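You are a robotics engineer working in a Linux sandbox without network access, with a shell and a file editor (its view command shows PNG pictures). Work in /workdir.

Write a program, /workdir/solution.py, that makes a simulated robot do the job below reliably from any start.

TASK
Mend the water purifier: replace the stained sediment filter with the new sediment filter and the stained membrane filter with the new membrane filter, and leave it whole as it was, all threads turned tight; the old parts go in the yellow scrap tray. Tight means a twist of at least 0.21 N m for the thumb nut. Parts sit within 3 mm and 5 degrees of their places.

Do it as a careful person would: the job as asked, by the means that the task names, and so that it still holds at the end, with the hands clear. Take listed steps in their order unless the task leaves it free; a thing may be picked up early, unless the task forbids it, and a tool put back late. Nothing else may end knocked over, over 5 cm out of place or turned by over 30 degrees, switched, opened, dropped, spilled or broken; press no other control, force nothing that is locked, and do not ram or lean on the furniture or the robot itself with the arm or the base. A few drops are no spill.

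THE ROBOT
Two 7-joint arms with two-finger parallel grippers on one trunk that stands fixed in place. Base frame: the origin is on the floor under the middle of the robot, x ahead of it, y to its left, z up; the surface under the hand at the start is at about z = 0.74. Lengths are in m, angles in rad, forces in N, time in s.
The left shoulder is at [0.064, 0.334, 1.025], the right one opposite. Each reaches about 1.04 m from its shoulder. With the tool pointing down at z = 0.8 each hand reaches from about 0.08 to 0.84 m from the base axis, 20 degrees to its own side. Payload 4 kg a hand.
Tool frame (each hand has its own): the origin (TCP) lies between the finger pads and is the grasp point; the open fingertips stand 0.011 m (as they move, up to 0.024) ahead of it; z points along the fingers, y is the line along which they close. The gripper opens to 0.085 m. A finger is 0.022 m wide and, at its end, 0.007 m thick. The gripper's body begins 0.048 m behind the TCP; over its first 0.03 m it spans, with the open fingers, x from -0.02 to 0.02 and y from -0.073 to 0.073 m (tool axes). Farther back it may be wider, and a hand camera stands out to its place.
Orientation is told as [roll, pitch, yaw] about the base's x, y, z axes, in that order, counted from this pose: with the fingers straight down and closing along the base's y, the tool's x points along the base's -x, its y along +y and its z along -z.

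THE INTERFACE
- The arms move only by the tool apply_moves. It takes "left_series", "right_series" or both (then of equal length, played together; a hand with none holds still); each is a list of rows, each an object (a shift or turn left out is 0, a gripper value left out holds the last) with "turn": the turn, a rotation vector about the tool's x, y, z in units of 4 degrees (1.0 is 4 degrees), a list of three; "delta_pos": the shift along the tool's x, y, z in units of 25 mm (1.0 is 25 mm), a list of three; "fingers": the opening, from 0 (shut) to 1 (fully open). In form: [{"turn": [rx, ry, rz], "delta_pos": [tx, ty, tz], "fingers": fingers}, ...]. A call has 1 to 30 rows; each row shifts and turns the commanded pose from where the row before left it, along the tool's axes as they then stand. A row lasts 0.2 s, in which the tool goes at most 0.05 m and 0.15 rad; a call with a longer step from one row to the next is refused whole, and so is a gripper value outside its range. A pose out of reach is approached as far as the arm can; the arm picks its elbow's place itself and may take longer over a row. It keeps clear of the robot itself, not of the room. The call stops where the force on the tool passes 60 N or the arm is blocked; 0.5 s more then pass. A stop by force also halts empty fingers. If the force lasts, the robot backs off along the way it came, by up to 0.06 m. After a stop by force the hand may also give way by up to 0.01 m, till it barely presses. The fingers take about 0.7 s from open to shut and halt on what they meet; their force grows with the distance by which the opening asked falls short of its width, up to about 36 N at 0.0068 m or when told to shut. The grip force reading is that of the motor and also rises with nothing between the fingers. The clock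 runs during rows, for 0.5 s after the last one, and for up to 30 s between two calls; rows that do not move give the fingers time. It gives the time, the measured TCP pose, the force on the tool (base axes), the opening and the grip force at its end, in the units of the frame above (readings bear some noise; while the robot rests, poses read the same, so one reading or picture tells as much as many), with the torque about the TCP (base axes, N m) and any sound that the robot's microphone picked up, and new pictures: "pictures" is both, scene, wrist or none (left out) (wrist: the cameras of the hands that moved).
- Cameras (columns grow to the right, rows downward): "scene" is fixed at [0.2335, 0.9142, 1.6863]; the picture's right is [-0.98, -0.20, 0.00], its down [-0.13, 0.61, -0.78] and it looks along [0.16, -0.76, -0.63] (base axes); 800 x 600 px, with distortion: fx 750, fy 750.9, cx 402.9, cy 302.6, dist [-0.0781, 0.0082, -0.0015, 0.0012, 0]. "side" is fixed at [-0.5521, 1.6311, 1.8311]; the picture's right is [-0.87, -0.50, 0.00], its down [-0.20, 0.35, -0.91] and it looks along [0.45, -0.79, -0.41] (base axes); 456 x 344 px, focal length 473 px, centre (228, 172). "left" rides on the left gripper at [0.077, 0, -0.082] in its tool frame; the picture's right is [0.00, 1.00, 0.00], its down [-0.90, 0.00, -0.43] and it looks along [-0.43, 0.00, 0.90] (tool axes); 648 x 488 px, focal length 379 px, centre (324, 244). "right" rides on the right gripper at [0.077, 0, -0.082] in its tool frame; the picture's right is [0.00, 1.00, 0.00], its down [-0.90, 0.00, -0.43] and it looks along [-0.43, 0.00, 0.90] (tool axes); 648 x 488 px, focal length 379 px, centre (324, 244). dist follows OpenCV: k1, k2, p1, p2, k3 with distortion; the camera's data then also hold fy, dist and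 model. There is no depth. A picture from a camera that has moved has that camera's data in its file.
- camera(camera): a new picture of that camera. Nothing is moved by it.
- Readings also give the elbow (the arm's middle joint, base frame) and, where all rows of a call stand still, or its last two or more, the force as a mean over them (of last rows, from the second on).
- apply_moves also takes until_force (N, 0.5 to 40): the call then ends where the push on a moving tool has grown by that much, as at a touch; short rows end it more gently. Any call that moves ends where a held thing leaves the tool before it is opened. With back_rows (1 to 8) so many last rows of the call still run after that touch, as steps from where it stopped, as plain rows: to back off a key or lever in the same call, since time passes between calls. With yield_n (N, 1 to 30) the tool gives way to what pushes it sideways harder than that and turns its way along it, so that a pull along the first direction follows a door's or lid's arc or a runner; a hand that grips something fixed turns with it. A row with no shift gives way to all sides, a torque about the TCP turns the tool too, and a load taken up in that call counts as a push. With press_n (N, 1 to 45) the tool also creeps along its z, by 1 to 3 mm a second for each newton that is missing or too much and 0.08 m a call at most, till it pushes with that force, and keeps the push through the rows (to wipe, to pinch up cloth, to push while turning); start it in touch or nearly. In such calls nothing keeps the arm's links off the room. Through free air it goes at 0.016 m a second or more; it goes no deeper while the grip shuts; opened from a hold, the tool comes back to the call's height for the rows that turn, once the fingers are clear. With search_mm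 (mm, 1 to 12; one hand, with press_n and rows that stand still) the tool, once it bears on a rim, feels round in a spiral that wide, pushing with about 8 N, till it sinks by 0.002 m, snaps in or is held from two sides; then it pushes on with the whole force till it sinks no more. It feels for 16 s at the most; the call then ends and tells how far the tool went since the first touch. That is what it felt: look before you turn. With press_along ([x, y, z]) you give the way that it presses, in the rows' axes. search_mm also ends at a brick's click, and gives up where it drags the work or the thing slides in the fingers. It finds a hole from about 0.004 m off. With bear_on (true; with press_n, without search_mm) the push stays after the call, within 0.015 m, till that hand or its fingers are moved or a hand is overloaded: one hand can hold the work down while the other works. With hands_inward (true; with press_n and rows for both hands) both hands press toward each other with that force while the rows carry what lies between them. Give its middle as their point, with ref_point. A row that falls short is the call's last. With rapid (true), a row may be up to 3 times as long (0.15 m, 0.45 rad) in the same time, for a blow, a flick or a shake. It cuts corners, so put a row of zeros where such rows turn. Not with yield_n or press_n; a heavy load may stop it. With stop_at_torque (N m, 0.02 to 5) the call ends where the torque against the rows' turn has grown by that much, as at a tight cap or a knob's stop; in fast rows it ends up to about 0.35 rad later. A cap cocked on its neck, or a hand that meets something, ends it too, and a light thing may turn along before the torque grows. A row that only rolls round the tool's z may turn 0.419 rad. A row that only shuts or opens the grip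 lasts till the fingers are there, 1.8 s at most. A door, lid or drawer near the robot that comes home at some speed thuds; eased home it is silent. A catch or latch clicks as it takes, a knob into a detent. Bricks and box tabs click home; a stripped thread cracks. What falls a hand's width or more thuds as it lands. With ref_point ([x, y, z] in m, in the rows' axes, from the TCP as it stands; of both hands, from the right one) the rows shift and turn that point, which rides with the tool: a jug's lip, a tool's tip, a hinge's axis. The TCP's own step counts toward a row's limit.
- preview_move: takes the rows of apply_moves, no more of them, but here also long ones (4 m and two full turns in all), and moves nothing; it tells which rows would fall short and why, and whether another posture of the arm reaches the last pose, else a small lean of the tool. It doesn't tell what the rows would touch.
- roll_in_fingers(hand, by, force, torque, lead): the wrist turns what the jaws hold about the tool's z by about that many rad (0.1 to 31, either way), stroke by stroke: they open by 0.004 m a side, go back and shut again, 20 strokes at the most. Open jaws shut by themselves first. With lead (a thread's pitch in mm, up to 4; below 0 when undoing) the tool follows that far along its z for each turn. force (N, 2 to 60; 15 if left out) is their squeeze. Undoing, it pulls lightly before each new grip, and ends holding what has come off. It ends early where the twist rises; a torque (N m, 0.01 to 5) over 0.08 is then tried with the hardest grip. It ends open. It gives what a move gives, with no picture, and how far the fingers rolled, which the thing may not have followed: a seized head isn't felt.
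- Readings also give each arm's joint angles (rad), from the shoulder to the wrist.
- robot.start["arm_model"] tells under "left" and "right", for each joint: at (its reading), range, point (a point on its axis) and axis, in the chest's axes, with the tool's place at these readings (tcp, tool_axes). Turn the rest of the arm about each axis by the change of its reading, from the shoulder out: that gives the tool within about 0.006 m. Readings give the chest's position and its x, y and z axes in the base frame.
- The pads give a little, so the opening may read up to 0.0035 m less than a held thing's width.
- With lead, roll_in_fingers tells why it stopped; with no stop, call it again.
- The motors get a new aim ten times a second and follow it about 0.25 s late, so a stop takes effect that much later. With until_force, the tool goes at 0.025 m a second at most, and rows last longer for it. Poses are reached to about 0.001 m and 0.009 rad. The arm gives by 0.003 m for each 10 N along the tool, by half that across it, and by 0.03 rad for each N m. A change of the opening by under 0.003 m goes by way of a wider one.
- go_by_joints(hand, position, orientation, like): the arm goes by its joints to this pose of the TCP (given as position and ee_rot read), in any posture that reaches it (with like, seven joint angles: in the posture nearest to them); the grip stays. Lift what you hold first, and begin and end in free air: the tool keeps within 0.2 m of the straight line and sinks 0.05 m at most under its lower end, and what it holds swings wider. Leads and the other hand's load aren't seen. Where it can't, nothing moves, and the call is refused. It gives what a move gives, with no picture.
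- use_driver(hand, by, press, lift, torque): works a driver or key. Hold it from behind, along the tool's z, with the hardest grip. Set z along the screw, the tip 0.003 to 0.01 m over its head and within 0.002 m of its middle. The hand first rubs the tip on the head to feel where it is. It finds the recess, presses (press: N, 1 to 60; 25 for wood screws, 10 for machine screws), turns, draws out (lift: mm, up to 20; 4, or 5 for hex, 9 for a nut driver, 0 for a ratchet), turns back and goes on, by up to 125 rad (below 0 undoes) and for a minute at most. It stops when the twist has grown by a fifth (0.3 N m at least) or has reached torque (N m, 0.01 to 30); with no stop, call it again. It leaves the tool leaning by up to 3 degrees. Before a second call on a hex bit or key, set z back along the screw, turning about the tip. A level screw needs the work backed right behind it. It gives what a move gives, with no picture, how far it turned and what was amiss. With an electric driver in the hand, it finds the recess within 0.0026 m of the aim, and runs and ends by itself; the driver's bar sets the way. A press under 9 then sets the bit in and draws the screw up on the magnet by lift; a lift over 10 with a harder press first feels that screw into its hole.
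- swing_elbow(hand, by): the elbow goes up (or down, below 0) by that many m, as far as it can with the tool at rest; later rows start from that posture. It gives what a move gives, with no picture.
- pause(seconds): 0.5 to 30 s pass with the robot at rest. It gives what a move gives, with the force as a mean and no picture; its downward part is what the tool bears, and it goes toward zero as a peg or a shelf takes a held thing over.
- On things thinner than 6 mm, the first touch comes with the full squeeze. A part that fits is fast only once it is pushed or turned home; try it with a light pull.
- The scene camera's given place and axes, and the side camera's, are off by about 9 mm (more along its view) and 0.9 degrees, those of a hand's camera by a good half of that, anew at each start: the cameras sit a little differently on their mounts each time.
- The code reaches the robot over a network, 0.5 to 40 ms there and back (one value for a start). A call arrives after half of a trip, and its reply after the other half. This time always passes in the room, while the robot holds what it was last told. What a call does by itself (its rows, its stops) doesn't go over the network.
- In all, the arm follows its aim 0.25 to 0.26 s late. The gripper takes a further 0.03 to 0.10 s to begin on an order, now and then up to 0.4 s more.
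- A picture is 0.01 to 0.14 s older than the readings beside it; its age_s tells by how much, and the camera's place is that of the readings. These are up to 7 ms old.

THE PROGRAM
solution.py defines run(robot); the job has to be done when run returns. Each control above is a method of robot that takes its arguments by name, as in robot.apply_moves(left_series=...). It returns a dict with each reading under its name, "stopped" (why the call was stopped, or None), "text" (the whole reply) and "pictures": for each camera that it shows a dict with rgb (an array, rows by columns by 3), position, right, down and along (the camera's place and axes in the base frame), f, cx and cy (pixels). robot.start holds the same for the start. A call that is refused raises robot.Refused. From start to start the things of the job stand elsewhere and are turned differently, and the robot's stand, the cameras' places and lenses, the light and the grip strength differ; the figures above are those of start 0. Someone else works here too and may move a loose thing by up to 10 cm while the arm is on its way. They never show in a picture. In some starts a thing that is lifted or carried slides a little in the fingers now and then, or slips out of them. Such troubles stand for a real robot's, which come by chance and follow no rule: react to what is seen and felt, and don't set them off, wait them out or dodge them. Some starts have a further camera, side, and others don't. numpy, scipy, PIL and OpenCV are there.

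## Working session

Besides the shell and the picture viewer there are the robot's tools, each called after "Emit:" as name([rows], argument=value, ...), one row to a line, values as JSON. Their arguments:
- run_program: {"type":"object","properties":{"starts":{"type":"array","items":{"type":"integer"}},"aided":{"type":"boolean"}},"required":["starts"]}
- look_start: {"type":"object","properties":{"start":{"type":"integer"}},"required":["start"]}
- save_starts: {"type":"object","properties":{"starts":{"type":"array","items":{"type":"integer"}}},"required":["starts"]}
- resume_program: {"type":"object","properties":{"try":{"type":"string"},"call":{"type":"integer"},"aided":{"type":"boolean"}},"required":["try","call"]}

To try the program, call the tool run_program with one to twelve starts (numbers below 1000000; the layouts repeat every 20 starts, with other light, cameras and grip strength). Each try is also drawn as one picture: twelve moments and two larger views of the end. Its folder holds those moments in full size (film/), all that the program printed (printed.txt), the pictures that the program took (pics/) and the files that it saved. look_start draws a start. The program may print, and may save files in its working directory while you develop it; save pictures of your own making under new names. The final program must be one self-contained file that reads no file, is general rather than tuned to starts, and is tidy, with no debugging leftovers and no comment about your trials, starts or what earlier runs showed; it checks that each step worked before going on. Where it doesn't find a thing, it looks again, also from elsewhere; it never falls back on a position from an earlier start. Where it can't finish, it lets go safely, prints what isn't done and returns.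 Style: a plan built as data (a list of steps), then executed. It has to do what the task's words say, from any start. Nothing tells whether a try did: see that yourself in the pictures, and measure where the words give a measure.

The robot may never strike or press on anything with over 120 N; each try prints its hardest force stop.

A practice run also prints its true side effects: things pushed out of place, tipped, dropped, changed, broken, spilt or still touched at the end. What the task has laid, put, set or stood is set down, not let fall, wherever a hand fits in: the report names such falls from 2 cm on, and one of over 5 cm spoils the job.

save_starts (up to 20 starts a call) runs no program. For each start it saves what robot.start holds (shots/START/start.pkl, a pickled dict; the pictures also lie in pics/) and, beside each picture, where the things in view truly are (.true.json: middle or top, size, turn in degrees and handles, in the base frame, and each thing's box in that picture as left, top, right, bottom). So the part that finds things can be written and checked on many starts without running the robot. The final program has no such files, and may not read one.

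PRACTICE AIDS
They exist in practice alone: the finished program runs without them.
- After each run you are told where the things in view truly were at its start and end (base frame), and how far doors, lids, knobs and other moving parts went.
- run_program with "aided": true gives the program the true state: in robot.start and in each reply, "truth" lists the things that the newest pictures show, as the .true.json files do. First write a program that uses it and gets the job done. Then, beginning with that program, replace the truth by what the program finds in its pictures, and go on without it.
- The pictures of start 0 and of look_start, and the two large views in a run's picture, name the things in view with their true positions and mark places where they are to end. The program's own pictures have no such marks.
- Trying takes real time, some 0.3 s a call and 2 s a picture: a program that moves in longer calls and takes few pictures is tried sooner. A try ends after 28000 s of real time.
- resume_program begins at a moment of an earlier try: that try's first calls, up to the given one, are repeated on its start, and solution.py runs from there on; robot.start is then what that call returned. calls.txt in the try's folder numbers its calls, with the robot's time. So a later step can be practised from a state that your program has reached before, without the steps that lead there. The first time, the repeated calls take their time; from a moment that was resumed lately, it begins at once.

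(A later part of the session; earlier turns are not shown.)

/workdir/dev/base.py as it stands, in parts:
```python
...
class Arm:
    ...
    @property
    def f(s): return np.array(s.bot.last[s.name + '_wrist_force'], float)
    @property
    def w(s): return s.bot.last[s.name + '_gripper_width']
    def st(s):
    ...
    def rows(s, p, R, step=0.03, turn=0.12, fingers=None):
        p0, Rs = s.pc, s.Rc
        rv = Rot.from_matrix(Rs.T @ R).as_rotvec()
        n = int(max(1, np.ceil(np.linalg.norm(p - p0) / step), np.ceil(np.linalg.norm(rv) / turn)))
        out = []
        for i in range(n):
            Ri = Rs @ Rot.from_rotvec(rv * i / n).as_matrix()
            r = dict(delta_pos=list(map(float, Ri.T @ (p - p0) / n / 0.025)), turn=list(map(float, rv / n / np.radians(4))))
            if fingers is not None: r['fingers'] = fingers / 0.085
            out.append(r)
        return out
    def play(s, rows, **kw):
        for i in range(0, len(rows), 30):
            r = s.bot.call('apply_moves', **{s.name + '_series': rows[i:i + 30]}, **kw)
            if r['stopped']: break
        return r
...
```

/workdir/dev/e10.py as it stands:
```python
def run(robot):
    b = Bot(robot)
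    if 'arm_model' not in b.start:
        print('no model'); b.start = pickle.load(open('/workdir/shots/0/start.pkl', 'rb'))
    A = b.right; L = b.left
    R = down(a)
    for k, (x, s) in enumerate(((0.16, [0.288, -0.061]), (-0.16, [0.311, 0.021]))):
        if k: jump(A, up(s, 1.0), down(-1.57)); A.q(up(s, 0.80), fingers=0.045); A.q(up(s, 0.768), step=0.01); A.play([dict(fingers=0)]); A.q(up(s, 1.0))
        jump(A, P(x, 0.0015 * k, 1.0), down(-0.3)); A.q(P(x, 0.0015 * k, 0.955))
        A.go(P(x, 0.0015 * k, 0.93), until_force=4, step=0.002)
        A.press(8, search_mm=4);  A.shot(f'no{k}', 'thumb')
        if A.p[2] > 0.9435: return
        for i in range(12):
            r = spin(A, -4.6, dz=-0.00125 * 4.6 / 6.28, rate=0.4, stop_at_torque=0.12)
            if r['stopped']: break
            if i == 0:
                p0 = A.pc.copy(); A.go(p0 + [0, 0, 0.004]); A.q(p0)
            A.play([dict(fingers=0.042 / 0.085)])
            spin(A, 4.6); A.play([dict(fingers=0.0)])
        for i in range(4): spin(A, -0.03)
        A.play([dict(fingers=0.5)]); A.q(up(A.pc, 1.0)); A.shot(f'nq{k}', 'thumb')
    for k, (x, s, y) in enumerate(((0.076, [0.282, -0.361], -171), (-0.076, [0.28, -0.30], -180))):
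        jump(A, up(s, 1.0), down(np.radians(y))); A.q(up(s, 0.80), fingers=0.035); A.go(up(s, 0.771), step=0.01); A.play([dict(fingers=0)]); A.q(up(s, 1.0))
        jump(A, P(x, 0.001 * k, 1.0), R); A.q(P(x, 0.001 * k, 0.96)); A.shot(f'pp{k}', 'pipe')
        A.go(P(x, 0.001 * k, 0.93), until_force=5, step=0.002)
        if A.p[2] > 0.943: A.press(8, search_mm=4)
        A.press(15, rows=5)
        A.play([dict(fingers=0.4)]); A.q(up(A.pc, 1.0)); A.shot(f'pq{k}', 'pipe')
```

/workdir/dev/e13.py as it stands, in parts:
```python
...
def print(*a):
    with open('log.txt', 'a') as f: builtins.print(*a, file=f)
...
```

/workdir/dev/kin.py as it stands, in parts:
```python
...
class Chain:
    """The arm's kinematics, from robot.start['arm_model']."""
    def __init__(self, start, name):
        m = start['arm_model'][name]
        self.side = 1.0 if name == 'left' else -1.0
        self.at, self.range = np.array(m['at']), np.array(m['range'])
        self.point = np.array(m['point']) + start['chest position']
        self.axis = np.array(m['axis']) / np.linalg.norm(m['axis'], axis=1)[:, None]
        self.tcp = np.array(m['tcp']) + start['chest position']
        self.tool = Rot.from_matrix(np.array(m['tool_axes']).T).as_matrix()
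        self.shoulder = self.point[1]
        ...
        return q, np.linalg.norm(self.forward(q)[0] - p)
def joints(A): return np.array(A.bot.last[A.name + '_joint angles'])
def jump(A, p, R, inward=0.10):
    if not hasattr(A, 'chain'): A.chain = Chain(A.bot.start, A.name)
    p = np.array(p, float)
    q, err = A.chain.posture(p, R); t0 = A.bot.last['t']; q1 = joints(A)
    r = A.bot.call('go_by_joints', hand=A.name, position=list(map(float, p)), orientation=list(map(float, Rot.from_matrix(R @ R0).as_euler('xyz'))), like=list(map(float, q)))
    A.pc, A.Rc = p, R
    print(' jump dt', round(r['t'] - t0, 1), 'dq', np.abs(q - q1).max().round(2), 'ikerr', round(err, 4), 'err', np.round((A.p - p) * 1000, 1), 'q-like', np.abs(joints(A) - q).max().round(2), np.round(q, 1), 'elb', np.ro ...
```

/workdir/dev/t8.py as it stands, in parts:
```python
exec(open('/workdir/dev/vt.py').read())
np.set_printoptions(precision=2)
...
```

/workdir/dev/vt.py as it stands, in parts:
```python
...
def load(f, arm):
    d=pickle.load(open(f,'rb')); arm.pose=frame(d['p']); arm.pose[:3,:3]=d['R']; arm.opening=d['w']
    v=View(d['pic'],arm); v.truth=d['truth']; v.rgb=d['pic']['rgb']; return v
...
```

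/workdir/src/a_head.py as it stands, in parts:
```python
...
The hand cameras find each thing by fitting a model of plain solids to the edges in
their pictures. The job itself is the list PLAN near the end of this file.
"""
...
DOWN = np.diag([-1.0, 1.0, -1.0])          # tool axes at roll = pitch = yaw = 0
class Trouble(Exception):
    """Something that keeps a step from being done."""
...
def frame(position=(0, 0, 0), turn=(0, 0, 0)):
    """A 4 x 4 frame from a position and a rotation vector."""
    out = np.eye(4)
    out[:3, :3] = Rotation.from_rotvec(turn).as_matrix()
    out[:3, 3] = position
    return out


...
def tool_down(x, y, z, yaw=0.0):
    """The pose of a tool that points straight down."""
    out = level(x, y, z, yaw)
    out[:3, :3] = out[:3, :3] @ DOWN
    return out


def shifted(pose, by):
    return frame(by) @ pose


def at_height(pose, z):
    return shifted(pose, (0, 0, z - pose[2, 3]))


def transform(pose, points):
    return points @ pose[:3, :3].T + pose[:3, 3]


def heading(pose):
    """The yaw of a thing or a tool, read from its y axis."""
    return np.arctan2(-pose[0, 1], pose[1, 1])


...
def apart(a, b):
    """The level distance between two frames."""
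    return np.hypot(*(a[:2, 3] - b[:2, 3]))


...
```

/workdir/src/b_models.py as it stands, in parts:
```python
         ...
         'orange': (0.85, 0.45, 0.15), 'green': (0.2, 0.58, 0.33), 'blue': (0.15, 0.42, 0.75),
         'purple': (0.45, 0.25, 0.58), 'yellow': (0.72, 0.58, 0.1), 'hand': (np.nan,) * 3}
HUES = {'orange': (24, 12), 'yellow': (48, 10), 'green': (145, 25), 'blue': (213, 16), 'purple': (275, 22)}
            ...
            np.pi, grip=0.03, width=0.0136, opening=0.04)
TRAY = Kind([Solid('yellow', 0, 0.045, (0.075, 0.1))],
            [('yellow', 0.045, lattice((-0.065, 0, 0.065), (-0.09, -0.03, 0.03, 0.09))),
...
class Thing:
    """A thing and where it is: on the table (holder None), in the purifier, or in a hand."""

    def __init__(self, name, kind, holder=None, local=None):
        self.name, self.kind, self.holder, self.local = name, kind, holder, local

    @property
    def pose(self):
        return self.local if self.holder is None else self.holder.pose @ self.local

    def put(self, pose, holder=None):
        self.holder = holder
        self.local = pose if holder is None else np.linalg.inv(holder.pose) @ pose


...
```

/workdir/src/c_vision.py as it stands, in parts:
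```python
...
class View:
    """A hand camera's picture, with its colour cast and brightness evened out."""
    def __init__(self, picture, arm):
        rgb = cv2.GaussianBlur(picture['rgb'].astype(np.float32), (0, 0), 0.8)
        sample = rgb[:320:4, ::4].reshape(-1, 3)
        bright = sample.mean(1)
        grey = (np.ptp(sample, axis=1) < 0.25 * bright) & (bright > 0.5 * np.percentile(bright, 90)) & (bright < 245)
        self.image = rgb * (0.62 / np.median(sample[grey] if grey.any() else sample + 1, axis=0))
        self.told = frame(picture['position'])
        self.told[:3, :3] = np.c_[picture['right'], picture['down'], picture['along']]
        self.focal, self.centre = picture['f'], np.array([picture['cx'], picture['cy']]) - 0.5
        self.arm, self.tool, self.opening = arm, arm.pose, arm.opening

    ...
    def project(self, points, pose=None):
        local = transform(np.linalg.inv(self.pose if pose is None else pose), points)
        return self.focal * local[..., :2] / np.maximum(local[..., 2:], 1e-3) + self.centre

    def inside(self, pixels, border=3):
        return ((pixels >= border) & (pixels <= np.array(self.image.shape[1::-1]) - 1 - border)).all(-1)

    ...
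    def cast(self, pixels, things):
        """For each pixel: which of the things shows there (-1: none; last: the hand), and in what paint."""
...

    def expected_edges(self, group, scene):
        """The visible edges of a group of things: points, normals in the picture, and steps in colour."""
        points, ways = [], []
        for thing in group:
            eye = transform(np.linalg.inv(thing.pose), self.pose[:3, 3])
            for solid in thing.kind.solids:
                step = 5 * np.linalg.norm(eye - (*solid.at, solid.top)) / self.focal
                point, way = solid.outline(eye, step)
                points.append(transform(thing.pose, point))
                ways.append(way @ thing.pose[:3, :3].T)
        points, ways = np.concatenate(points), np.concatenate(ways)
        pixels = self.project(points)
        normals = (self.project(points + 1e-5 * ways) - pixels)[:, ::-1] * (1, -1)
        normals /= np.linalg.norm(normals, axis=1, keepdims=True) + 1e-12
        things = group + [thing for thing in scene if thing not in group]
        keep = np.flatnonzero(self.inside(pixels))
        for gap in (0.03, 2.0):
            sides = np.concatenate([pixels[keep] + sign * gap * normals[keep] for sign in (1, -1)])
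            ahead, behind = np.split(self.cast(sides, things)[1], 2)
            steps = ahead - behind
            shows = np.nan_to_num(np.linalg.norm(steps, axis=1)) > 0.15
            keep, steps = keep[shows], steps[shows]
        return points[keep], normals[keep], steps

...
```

```bash
cd /workdir; sed -i "s/'yellow': (0.72, 0.58, 0.1)/'yellow': (0.8, 0.71, 0.4)/; s/Solid('yellow', 0, 0.045, (0.075, 0.1))/Solid('yellow', 0, 0.045, (0.074, 0.099))/" src/b_models.py
python3 - <<'EOF'
p='/workdir/src/b_models.py'; s=open(p).read()
s=s.replace('''        self.name, self.kind, self.holder, self.local = name, kind, holder, local

    @property
    def pose(self):
        return self.local if self.holder is None else self.holder.pose @ self.local
''','''        self.name, self.kind, self.holder, self.local = name, kind, holder, local
        self.lost = local is None

    @property
    def pose(self):
        return self.local if self.holder is None else self.holder.pose @ self.local
''')
s=s.replace('(holder None), in the purifier, or in a hand','(holder None), in another thing, or in a hand')
open(p,'w').write(s)
p='/workdir/src/c_vision.py'; s=open(p).read()
s=s.replace('''    def expected_edges(''','''    def shows(self, thing, scene):
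        """Whether a thing ought to be in plain sight."""
        top = max(thing.kind.solids, key=lambda solid: solid.top)
        pixels = self.project(transform(thing.pose, np.array([(*top.at, top.top - 0.002), (0, 0, 0)])))
        return self.inside(pixels, 40).all() and self.cast(pixels[:1], scene)[0][0] == scene.index(thing)

    def expected_edges(''')
open(p,'w').write(s)
EOF
cat > src/e_arm.py <<'EOF'
# ---------------------------------------------------------------- arms

REACH, WRIST = 0.73, 0.31       # from the shoulder to the wrist at the most; from the wrist to the TCP
CLEAR = 0.96                    # a carried thing's foot travels this high
FREE = 0.926                    # and goes straight up at least this high before it moves sideways
REST = {'left': (0.33, 0.42, 1.18, 0.6), 'right': (0.34, -0.28, 1.2, -0.6)}


def turn_between(a, b):
    """The rotation vector, in the base frame, that turns frame a into frame b."""
    return Rotation.from_matrix(b[:3, :3] @ a[:3, :3].T).as_rotvec()


class Chain:
    """An arm's kinematics."""

    def __init__(self, start, name):
        model = start['arm_model'][name]
        self.side = 1 if name == 'left' else -1
        self.at, self.range = np.array(model['at']), np.array(model['range'])
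        self.points = np.add(model['point'], start['chest position'])
        self.axes = model['axis'] / np.linalg.norm(model['axis'], axis=1, keepdims=True)
        self.tool = frame(np.add(model['tcp'], start['chest position']),
                          Rotation.from_matrix(np.transpose(model['tool_axes'])).as_rotvec())
        self.shoulder = self.points[1]

    def forward(self, joints):
        """The tool's pose, and a point on each joint's axis with its direction."""
        link, points, axes = np.eye(4), [], []
        turns = Rotation.from_rotvec(self.axes * (joints - self.at)[:, None]).as_matrix()
        for point, axis, turn in zip(self.points, self.axes, turns):
            points.append(transform(link, point))
            axes.append(link[:3, :3] @ axis)
            link = link @ np.r_[np.c_[turn, point - turn @ point], [(0, 0, 0, 1)]]
        return link @ self.tool, np.array(points), np.array(axes)

    def slack(self, joints):
        """How far each joint is from its nearer end."""
        return np.minimum(joints - self.range[:, 0], self.range[:, 1] - joints)

    def follow(self, joints, goal):
        """The joints after a short move to a pose by the least motion, as the arm makes it."""
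        for _ in range(3):
            tool, points, axes = self.forward(joints)
            slopes = np.r_[np.cross(axes, tool[:3, 3] - points).T, axes.T]
            miss = np.r_[goal[:3, 3] - tool[:3, 3], turn_between(tool, goal)]
            joints = joints + slopes.T @ np.linalg.solve(slopes @ slopes.T + 1e-4 * np.eye(6), miss)
        return joints

    def posture(self, goal):
        """Joint angles for a pose, with the elbow high and leaning to the left, away from the wall."""
        upper, fore = np.linalg.norm(self.points[[3, 5]] - self.points[[1, 3]], axis=1)
        wrist = goal[:3, 3] - WRIST * goal[:3, 2] - self.shoulder
        length, ahead = min(np.linalg.norm(wrist), upper + fore - 0.002), wrist / np.linalg.norm(wrist)
        along = (upper ** 2 - fore ** 2 + length ** 2) / (2 * length)
        left = np.cross((0, 0, 1), ahead) / np.hypot(*ahead[:2])
        for lean in np.arange(0.3, 1.0, 0.05):
            out = np.cos(lean) * np.cross(ahead, left) + np.sin(lean) * left
            elbow = along * ahead + np.sqrt(upper ** 2 - along ** 2) * out
            if self.side > 0 or elbow[1] > 0.12:
                break
        upper_yaw, fore_yaw = np.arctan2(*elbow[1::-1]), np.arctan2(*(wrist - elbow)[1::-1])
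        guess = np.array([-self.side * upper_yaw, np.arccos(elbow[2] / upper),
                          self.side * (fore_yaw - upper_yaw), 1.3, 0, 1.4, 0])
        tool, _, axes = self.forward(guess)
        guess[6] = turn_between(tool, goal) @ axes[6]

        def misses(joints):
            tool, points, _ = self.forward(joints)
            return np.r_[100 * (tool - goal)[:3, 3], 30 * turn_between(tool, goal),
                         10 * np.minimum(self.slack(joints) - 0.08, 0), points[3] - self.shoulder - elbow]

        return least_squares(misses, guess, max_nfev=40).x


class Arm:
    """An arm with its hand, its camera, and what it holds."""

    def __init__(self, robot, name):
        self.robot, self.name = robot, name
        self.chain = Chain(robot.start, name)
        self.rest = tool_down(*REST[name])
        self.mount, self.calibrated, self.held = np.eye(4), False, None
        self.read(robot.start)
        self.aim = self.pose

    def read(self, reply):
        position, angles, self.joints, self.opening, self.force, self.moment = (
            np.array(reply[f'{self.name}_{key}'])
            for key in ('position', 'ee_rot', 'joint angles', 'gripper_width', 'wrist_force', 'moment'))
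        self.pose = frame(position, Rotation.from_euler('xyz', angles).as_rotvec()) @ tool_down(0, 0, 0)

    def call(self, control, **arguments):
        """Use one of the robot's controls. Gives why it stopped early, if it did."""
        try:
            reply = getattr(self.robot, control)(**arguments)
        except self.robot.Refused as refusal:
            raise Trouble(f'{control} was refused: {refusal}')
        self.read(reply)
        stopped = reply['stopped'] or ''
        if self.held and ('left the tool' in stopped or self.opening < self.held.kind.width / 2):
            thing, self.held, self.aim = self.held, None, self.pose
            thing.put(thing.pose)
            thing.lost = True
            raise Trouble(f'the {thing.name} slipped out of the fingers')
        return stopped

    def look(self):
        self.call('pause', seconds=0.5)
        return View(self.robot.camera(camera=self.name)['pictures'][self.name], self)

    def grip(self, opening):
        self.call('apply_moves', **{f'{self.name}_series': [{'fingers': opening / 0.085}]})

    def play(self, shift, turn, count, **guard):
        """Shift (base axes) and turn (tool axes) the tool in so many rows. Gives whether the guard ended that."""
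        start = self.aim
        rows = [{'turn': (turn / count / np.radians(4)).tolist(),
                 'delta_pos': (shift @ (start @ frame(turn=turn * row / count))[:3, :3] / count / 0.025).tolist()}
                for row in range(count)]
        for first in range(0, count, 30):
            stopped = self.call('apply_moves', **{f'{self.name}_series': rows[first:first + 30]}, **guard)
            if "row's line" in stopped:
                self.aim = shifted(start, shift * (shift @ (self.pose - start)[:3, 3]) / (shift @ shift))
                return True
            if stopped:
                self.aim = self.pose
                if 'the torque grew' in stopped:
                    return True
                raise Trouble(stopped)
        self.aim = shifted(start @ frame(turn=turn), shift)
        if np.linalg.norm((self.pose - self.aim)[:3, 3]) > 0.01:
            raise Trouble(f'the {self.name} arm fell short')
        return False

    def move(self, goal, step=0.012, **guard):
        """Go straight to a pose, by a step a row. Gives whether the guard ended that."""
        shift, turn = (goal - self.aim)[:3, 3], turn_between(self.aim, goal) @ self.aim[:3, :3]
        size = max(np.linalg.norm(shift) / step, np.linalg.norm(turn) / 0.1)
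        return size > 0.01 and self.play(shift, turn, int(size) + 1, **guard)

    def feel(self, rise, force, step=0.002):
        """Go slowly up or down till the force has grown by so much. Gives whether it did."""
        return self.move(shifted(self.aim, (0, 0, rise)), step, until_force=force)

    def spin(self, angle, rise=0.0, step=0.4, **guard):
        """Turn about the vertical, anticlockwise from above. Gives whether the guard ended that."""
        return self.play(np.array([0, 0, rise]), np.array([0, 0, -angle]), int(abs(angle) / step) + 1, **guard)

    def spin_room(self, way):
        """How far the tool can spin one way (1 or -1) with the joints off their ends and the elbow in the clear."""
        joints, angle = self.joints, 0.0
        tool = self.chain.forward(joints)[0]
        while angle < 4.7:
            joints = self.chain.follow(joints, tool @ frame(turn=(0, 0, -way * (angle + 0.2))))
            _, y, z = self.chain.forward(joints)[1][3]
            if self.chain.slack(joints).min() < 0.15 or z < 1.17 or not -0.33 < y * -self.chain.side < 0.05 + 0.0:
                break
            angle += 0.2
        return angle

    def travel(self, goal):
        """Go through free air by the joints, in legs that keep close to the straight line."""
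        if np.abs(goal - self.aim).max() < 1e-4:
            return
        like = self.chain.posture(goal)
        midway = self.chain.forward((self.joints + like) / 2)[0]
        middle = (self.pose + goal)[:3, 3] / 2
        astray = midway[:3, 3] - middle
        if apart(self.pose, goal) > 0.08 and (np.linalg.norm(astray) > 0.04 or astray[2] < -0.01):
            self.travel(self.drawn_in(tool_down(*middle, heading(midway))))
            return self.travel(goal)
        angles = Rotation.from_matrix(goal[:3, :3] @ DOWN).as_euler('xyz')
        stopped = self.call('go_by_joints', hand=self.name, position=goal[:3, 3].tolist(),
                            orientation=angles.tolist(), like=like.tolist())
        self.aim = self.pose if stopped else goal
        if stopped:
            raise Trouble(stopped)

    def ceiling(self, places):
        """How high the tool can go over places that this arm may work at; 0 over the others."""
        away = np.linalg.norm(places - self.chain.shoulder[:2], axis=-1)
        allowed = (0.28 < away) & (away < REACH) & ((self.name == 'right') | (places[..., 1] > -0.12))
        return allowed * (self.chain.shoulder[2] - WRIST + np.sqrt(np.abs(REACH ** 2 - away ** 2)))

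    def drawn_in(self, pose):
        """The pose, moved toward or away from the shoulder as far as is needed to reach it."""
        x, y, z = pose[:3, 3] - self.chain.shoulder
        away = np.hypot(x, y)
        reached = np.clip(away, 0.25, np.sqrt(REACH ** 2 - (z + WRIST) ** 2))
        return shifted(pose, np.array([x, y, 0]) * (reached / away - 1))

    def under_ceiling(self, pose, z):
        return at_height(pose, min(z, self.ceiling(pose[:2, 3]) or z))

    def come_over(self, pose, z):
        """Travel at height z to over a pose."""
        self.rise(z)
        self.travel(self.drawn_in(at_height(pose, z)))
        self.move(self.under_ceiling(pose, z))

    def rise(self, z):
        if self.aim[2, 3] < z - 0.002:
            self.move(self.under_ceiling(self.aim, z), step=0.025)
            self.move(self.drawn_in(at_height(self.aim, z)))

    def easy_yaw(self, places, turn=1.9):
        """The yaw at which the wrist is so far turned from the end of its range."""
        x, y = (places - self.chain.shoulder[:2]).T
        return np.arctan2(y, x) + self.chain.side * turn

    def strain(self, places, yaw):
        """How awkward a yaw of the tool is over these places."""
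        turn = self.chain.side * (yaw - self.easy_yaw(places, 0)) % (2 * np.pi)
        return np.abs(turn - 1.9) + 10 * ((turn < 0.35) | (turn > 5.9))


EOF
cat > dev/t9.py <<'EOF'
exec(open('/workdir/dev/vt.py').read()); exec(open('/workdir/src/e_arm.py').read())
np.set_printoptions(precision=2)
class R: start=pickle.load(open('/workdir/shots/0/start.pkl','rb'))
for name,pts in (('right',[(0.35,-0.18),(0.38,-0.37),(0.36,-0.28),(0.55,0.07),(0.665,-0.015),(0.42,0.16),(0.655,-0.315),(0.55,-0.2)]),('left',[(0.617,0.074),(0.54,0.12)])):
  A=Arm(R,name)
  for p in pts:
    p=np.array(p); g=tool_down(*p,0.935,A.easy_yaw(p)); q=A.chain.posture(g); print(name,p,'q',q,'err %.4f'%np.abs(A.chain.forward(q)[0]-g).max())
    for way in (1,-1):
        j=q; out=[]
        for a in np.arange(0.2,4.5,0.2):
            j=A.chain.follow(j,g@frame(turn=(0,0,-way*a)))
            if round(a*5)%3==0: out.append('%.1f:%s/%.2f'%(a,A.chain.forward(j)[1][3],A.chain.slack(j).min()))
            if A.chain.slack(j).min()<0.1: out.append(f'end j{A.chain.slack(j).argmin()+1} {a:.1f}'); break
        print('   ',way,' '.join(out).replace('  ',' '))
EOF
OMP_NUM_THREADS=1 python3 dev/t9.py
```

```text
right [ 0.35 -0.18] q [ 1.39  0.31  1.15  2.07 -0.34  0.97  1.67] err 0.0000
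    1 0.6:[ 0.1 -0.22 1.43]/0.46 1.2:[ 0.11 -0.24 1.43]/0.34 end j7 1.6
    -1 0.6:[ 0.08 -0.17 1.41]/0.46 1.2:[ 0.08 -0.12 1.39]/0.46 1.8:[ 0.08 -0.07 1.36]/0.46 2.4:[ 0.08 -0.03 1.32]/0.46 3.0:[0.1 0.01 1.27]/0.46 3.6:[0.12 0.03 1.23]/0.40 4.2:[0.14 0.05 1.18]/0.26
right [ 0.38 -0.37] q [ 0.91  0.4   1.38  2.09 -0.46  1.03  1.83] err 0.0000
    1 0.6:[ 0.16 -0.24 1.42]/0.45 1.2:[ 0.15 -0.26 1.43]/0.26 end j7 1.4
    -1 0.6:[ 0.19 -0.16 1.39]/0.44 1.2:[ 0.22 -0.12 1.35]/0.44 1.8:[ 0.26 -0.09 1.31]/0.45 2.4:[ 0.29 -0.07 1.26]/0.45 3.0:[ 0.32 -0.06 1.22]/0.37 3.6:[ 0.35 -0.06 1.17]/0.23 4.2:[ 0.38 -0.08 1.13]/0.09 end j6 4.2
right [ 0.36 -0.28] q [ 1.25  0.31  1.36  2.13 -0.37  0.97  1.74] err 0.0000
    1 0.6:[ 0.11 -0.24 1.43]/0.40 1.2:[ 0.11 -0.26 1.44]/0.32 end j7 1.6
    -1 0.6:[ 0.12 -0.16 1.4 ]/0.40 1.2:[ 0.13 -0.1  1.37]/0.39 1.8:[ 0.16 -0.06 1.33]/0.40 2.4:[ 0.18 -0.02 1.29]/0.40 3.0:[ 0.21 -0.  1.24]/0.40 3.6:[0.25 0.01 1.19]/0.29 4.2:[0.28 0.01 1.15]/0.14 end j6 4.4
right [0.55 0.07] q [ 0.83  0.88  0.4   0.87 -0.31  1.43  1.4 ] err 0.0000
    1 0.6:[ 0.29 -0.1  1.29]/0.62 1.2:[ 0.3 -0.12 1.29]/0.54 1.8:[ 0.31 -0.13 1.3 ]/-0.01 end j7 1.8
    -1 0.6:[ 0.28 -0.08 1.28]/0.59 1.2:[ 0.27 -0.07 1.28]/0.57 1.8:[ 0.26 -0.06 1.27]/0.55 2.4:[ 0.26 -0.05 1.26]/0.52 3.0:[ 0.25 -0.04 1.25]/0.49 3.6:[ 0.25 -0.03 1.24]/0.46 4.2:[ 0.25 -0.02 1.23]/0.42
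right [ 0.67 -0.01] q [ 0.55  1.07  0.37  0.46 -0.32  1.64  1.34] err 0.0000
    1 0.6:[ 0.38 -0.15 1.23]/0.41 1.2:[ 0.38 -0.15 1.23]/0.41 1.8:[ 0.38 -0.16 1.23]/-0.03 end j7 1.8
    -1 0.6:[ 0.38 -0.14 1.22]/0.40 1.2:[ 0.37 -0.13 1.22]/0.39 1.8:[ 0.37 -0.13 1.22]/0.38 2.4:[ 0.37 -0.12 1.22]/0.37 3.0:[ 0.37 -0.12 1.21]/0.36 3.6:[ 0.37 -0.11 1.21]/0.35 4.2:[ 0.37 -0.11 1.21]/0.29 end j7 4.4
right [0.42 0.16] q [ 1.12  0.82  0.42  1.02 -0.31  1.36  1.43] err 0.0000
    1 0.6:[ 0.21 -0.07 1.31]/0.69 1.2:[ 0.23 -0.08 1.32]/0.54 1.8:[ 0.24 -0.09 1.32]/-0.00 end j7 1.8
    -1 0.6:[ 0.19 -0.04 1.31]/0.66 1.2:[ 0.18 -0.03 1.3 ]/0.63 1.8:[ 0.17 -0.02 1.29]/0.60 2.4:[ 0.16 -0.01 1.28]/0.56 3.0:[0.15 0.  1.27]/0.53 3.6:[0.14 0.01 1.25]/0.49 4.2:[0.14 0.02 1.24]/0.44
right [ 0.66 -0.32] q [ 0.39  0.86  0.85  1.09 -0.62  1.42  1.63] err 0.0000
    1 0.6:[ 0.36 -0.23 1.3 ]/0.65 1.2:[ 0.36 -0.25 1.31]/0.34 end j7 1.6
    -1 0.6:[ 0.37 -0.2  1.28]/0.58 1.2:[ 0.37 -0.18 1.27]/0.53 1.8:[ 0.38 -0.17 1.25]/0.49 2.4:[ 0.38 -0.16 1.24]/0.44 3.0:[ 0.39 -0.15 1.23]/0.40 3.6:[ 0.39 -0.15 1.21]/0.35 4.2:[ 0.39 -0.14 1.2 ]/0.31
right [ 0.55 -0.2 ] q [ 0.57  0.59  0.52  1.47 -0.31  1.16  1.51] err 0.0000
    1 0.6:[ 0.27 -0.23 1.38]/0.90 1.2:[ 0.27 -0.25 1.38]/0.49 1.8:[ 0.28 -0.27 1.38]/-0.04 end j7 1.8
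    -1 0.6:[ 0.26 -0.18 1.36]/0.86 1.2:[ 0.26 -0.16 1.35]/0.82 1.8:[ 0.26 -0.14 1.34]/0.77 2.4:[ 0.26 -0.11 1.32]/0.71 3.0:[ 0.26 -0.09 1.3 ]/0.65 3.6:[ 0.27 -0.07 1.28]/0.57 4.2:[ 0.27 -0.05 1.26]/0.49
left [0.62 0.07] q [ 0.28  0.85 -0.36  0.97  0.27  1.37  1.1 ] err 0.0000
    1 0.6:[0.35 0.23 1.31]/0.68 1.2:[0.35 0.22 1.31]/0.69 1.8:[0.34 0.2 1.31]/0.69 2.4:[0.33 0.19 1.31]/0.69 3.0:[0.33 0.17 1.31]/0.68 3.6:[0.32 0.16 1.31]/0.66 4.2:[0.31 0.14 1.3 ]/0.34
    -1 0.6:[0.37 0.26 1.3 ]/0.65 1.2:[0.38 0.28 1.29]/0.63 1.8:[0.39 0.29 1.28]/0.31 end j7 2.2
left [0.54 0.12] q [ 0.15  0.65 -0.45  1.38  0.29  1.18  1.03] err 0.0000
    1 0.6:[0.3 0.28 1.37]/0.88 1.2:[0.29 0.26 1.37]/0.89 1.8:[0.28 0.24 1.37]/0.89 2.4:[0.27 0.22 1.37]/0.89 3.0:[0.26 0.2 1.37]/0.88 3.6:[0.26 0.18 1.37]/0.86 4.2:[0.25 0.16 1.36]/0.40
    -1 0.6:[0.32 0.32 1.35]/0.84 1.2:[0.33 0.34 1.34]/0.80 1.8:[0.35 0.35 1.33]/0.46 2.4:[0.36 0.37 1.31]/-0.07 end j7 2.4
```

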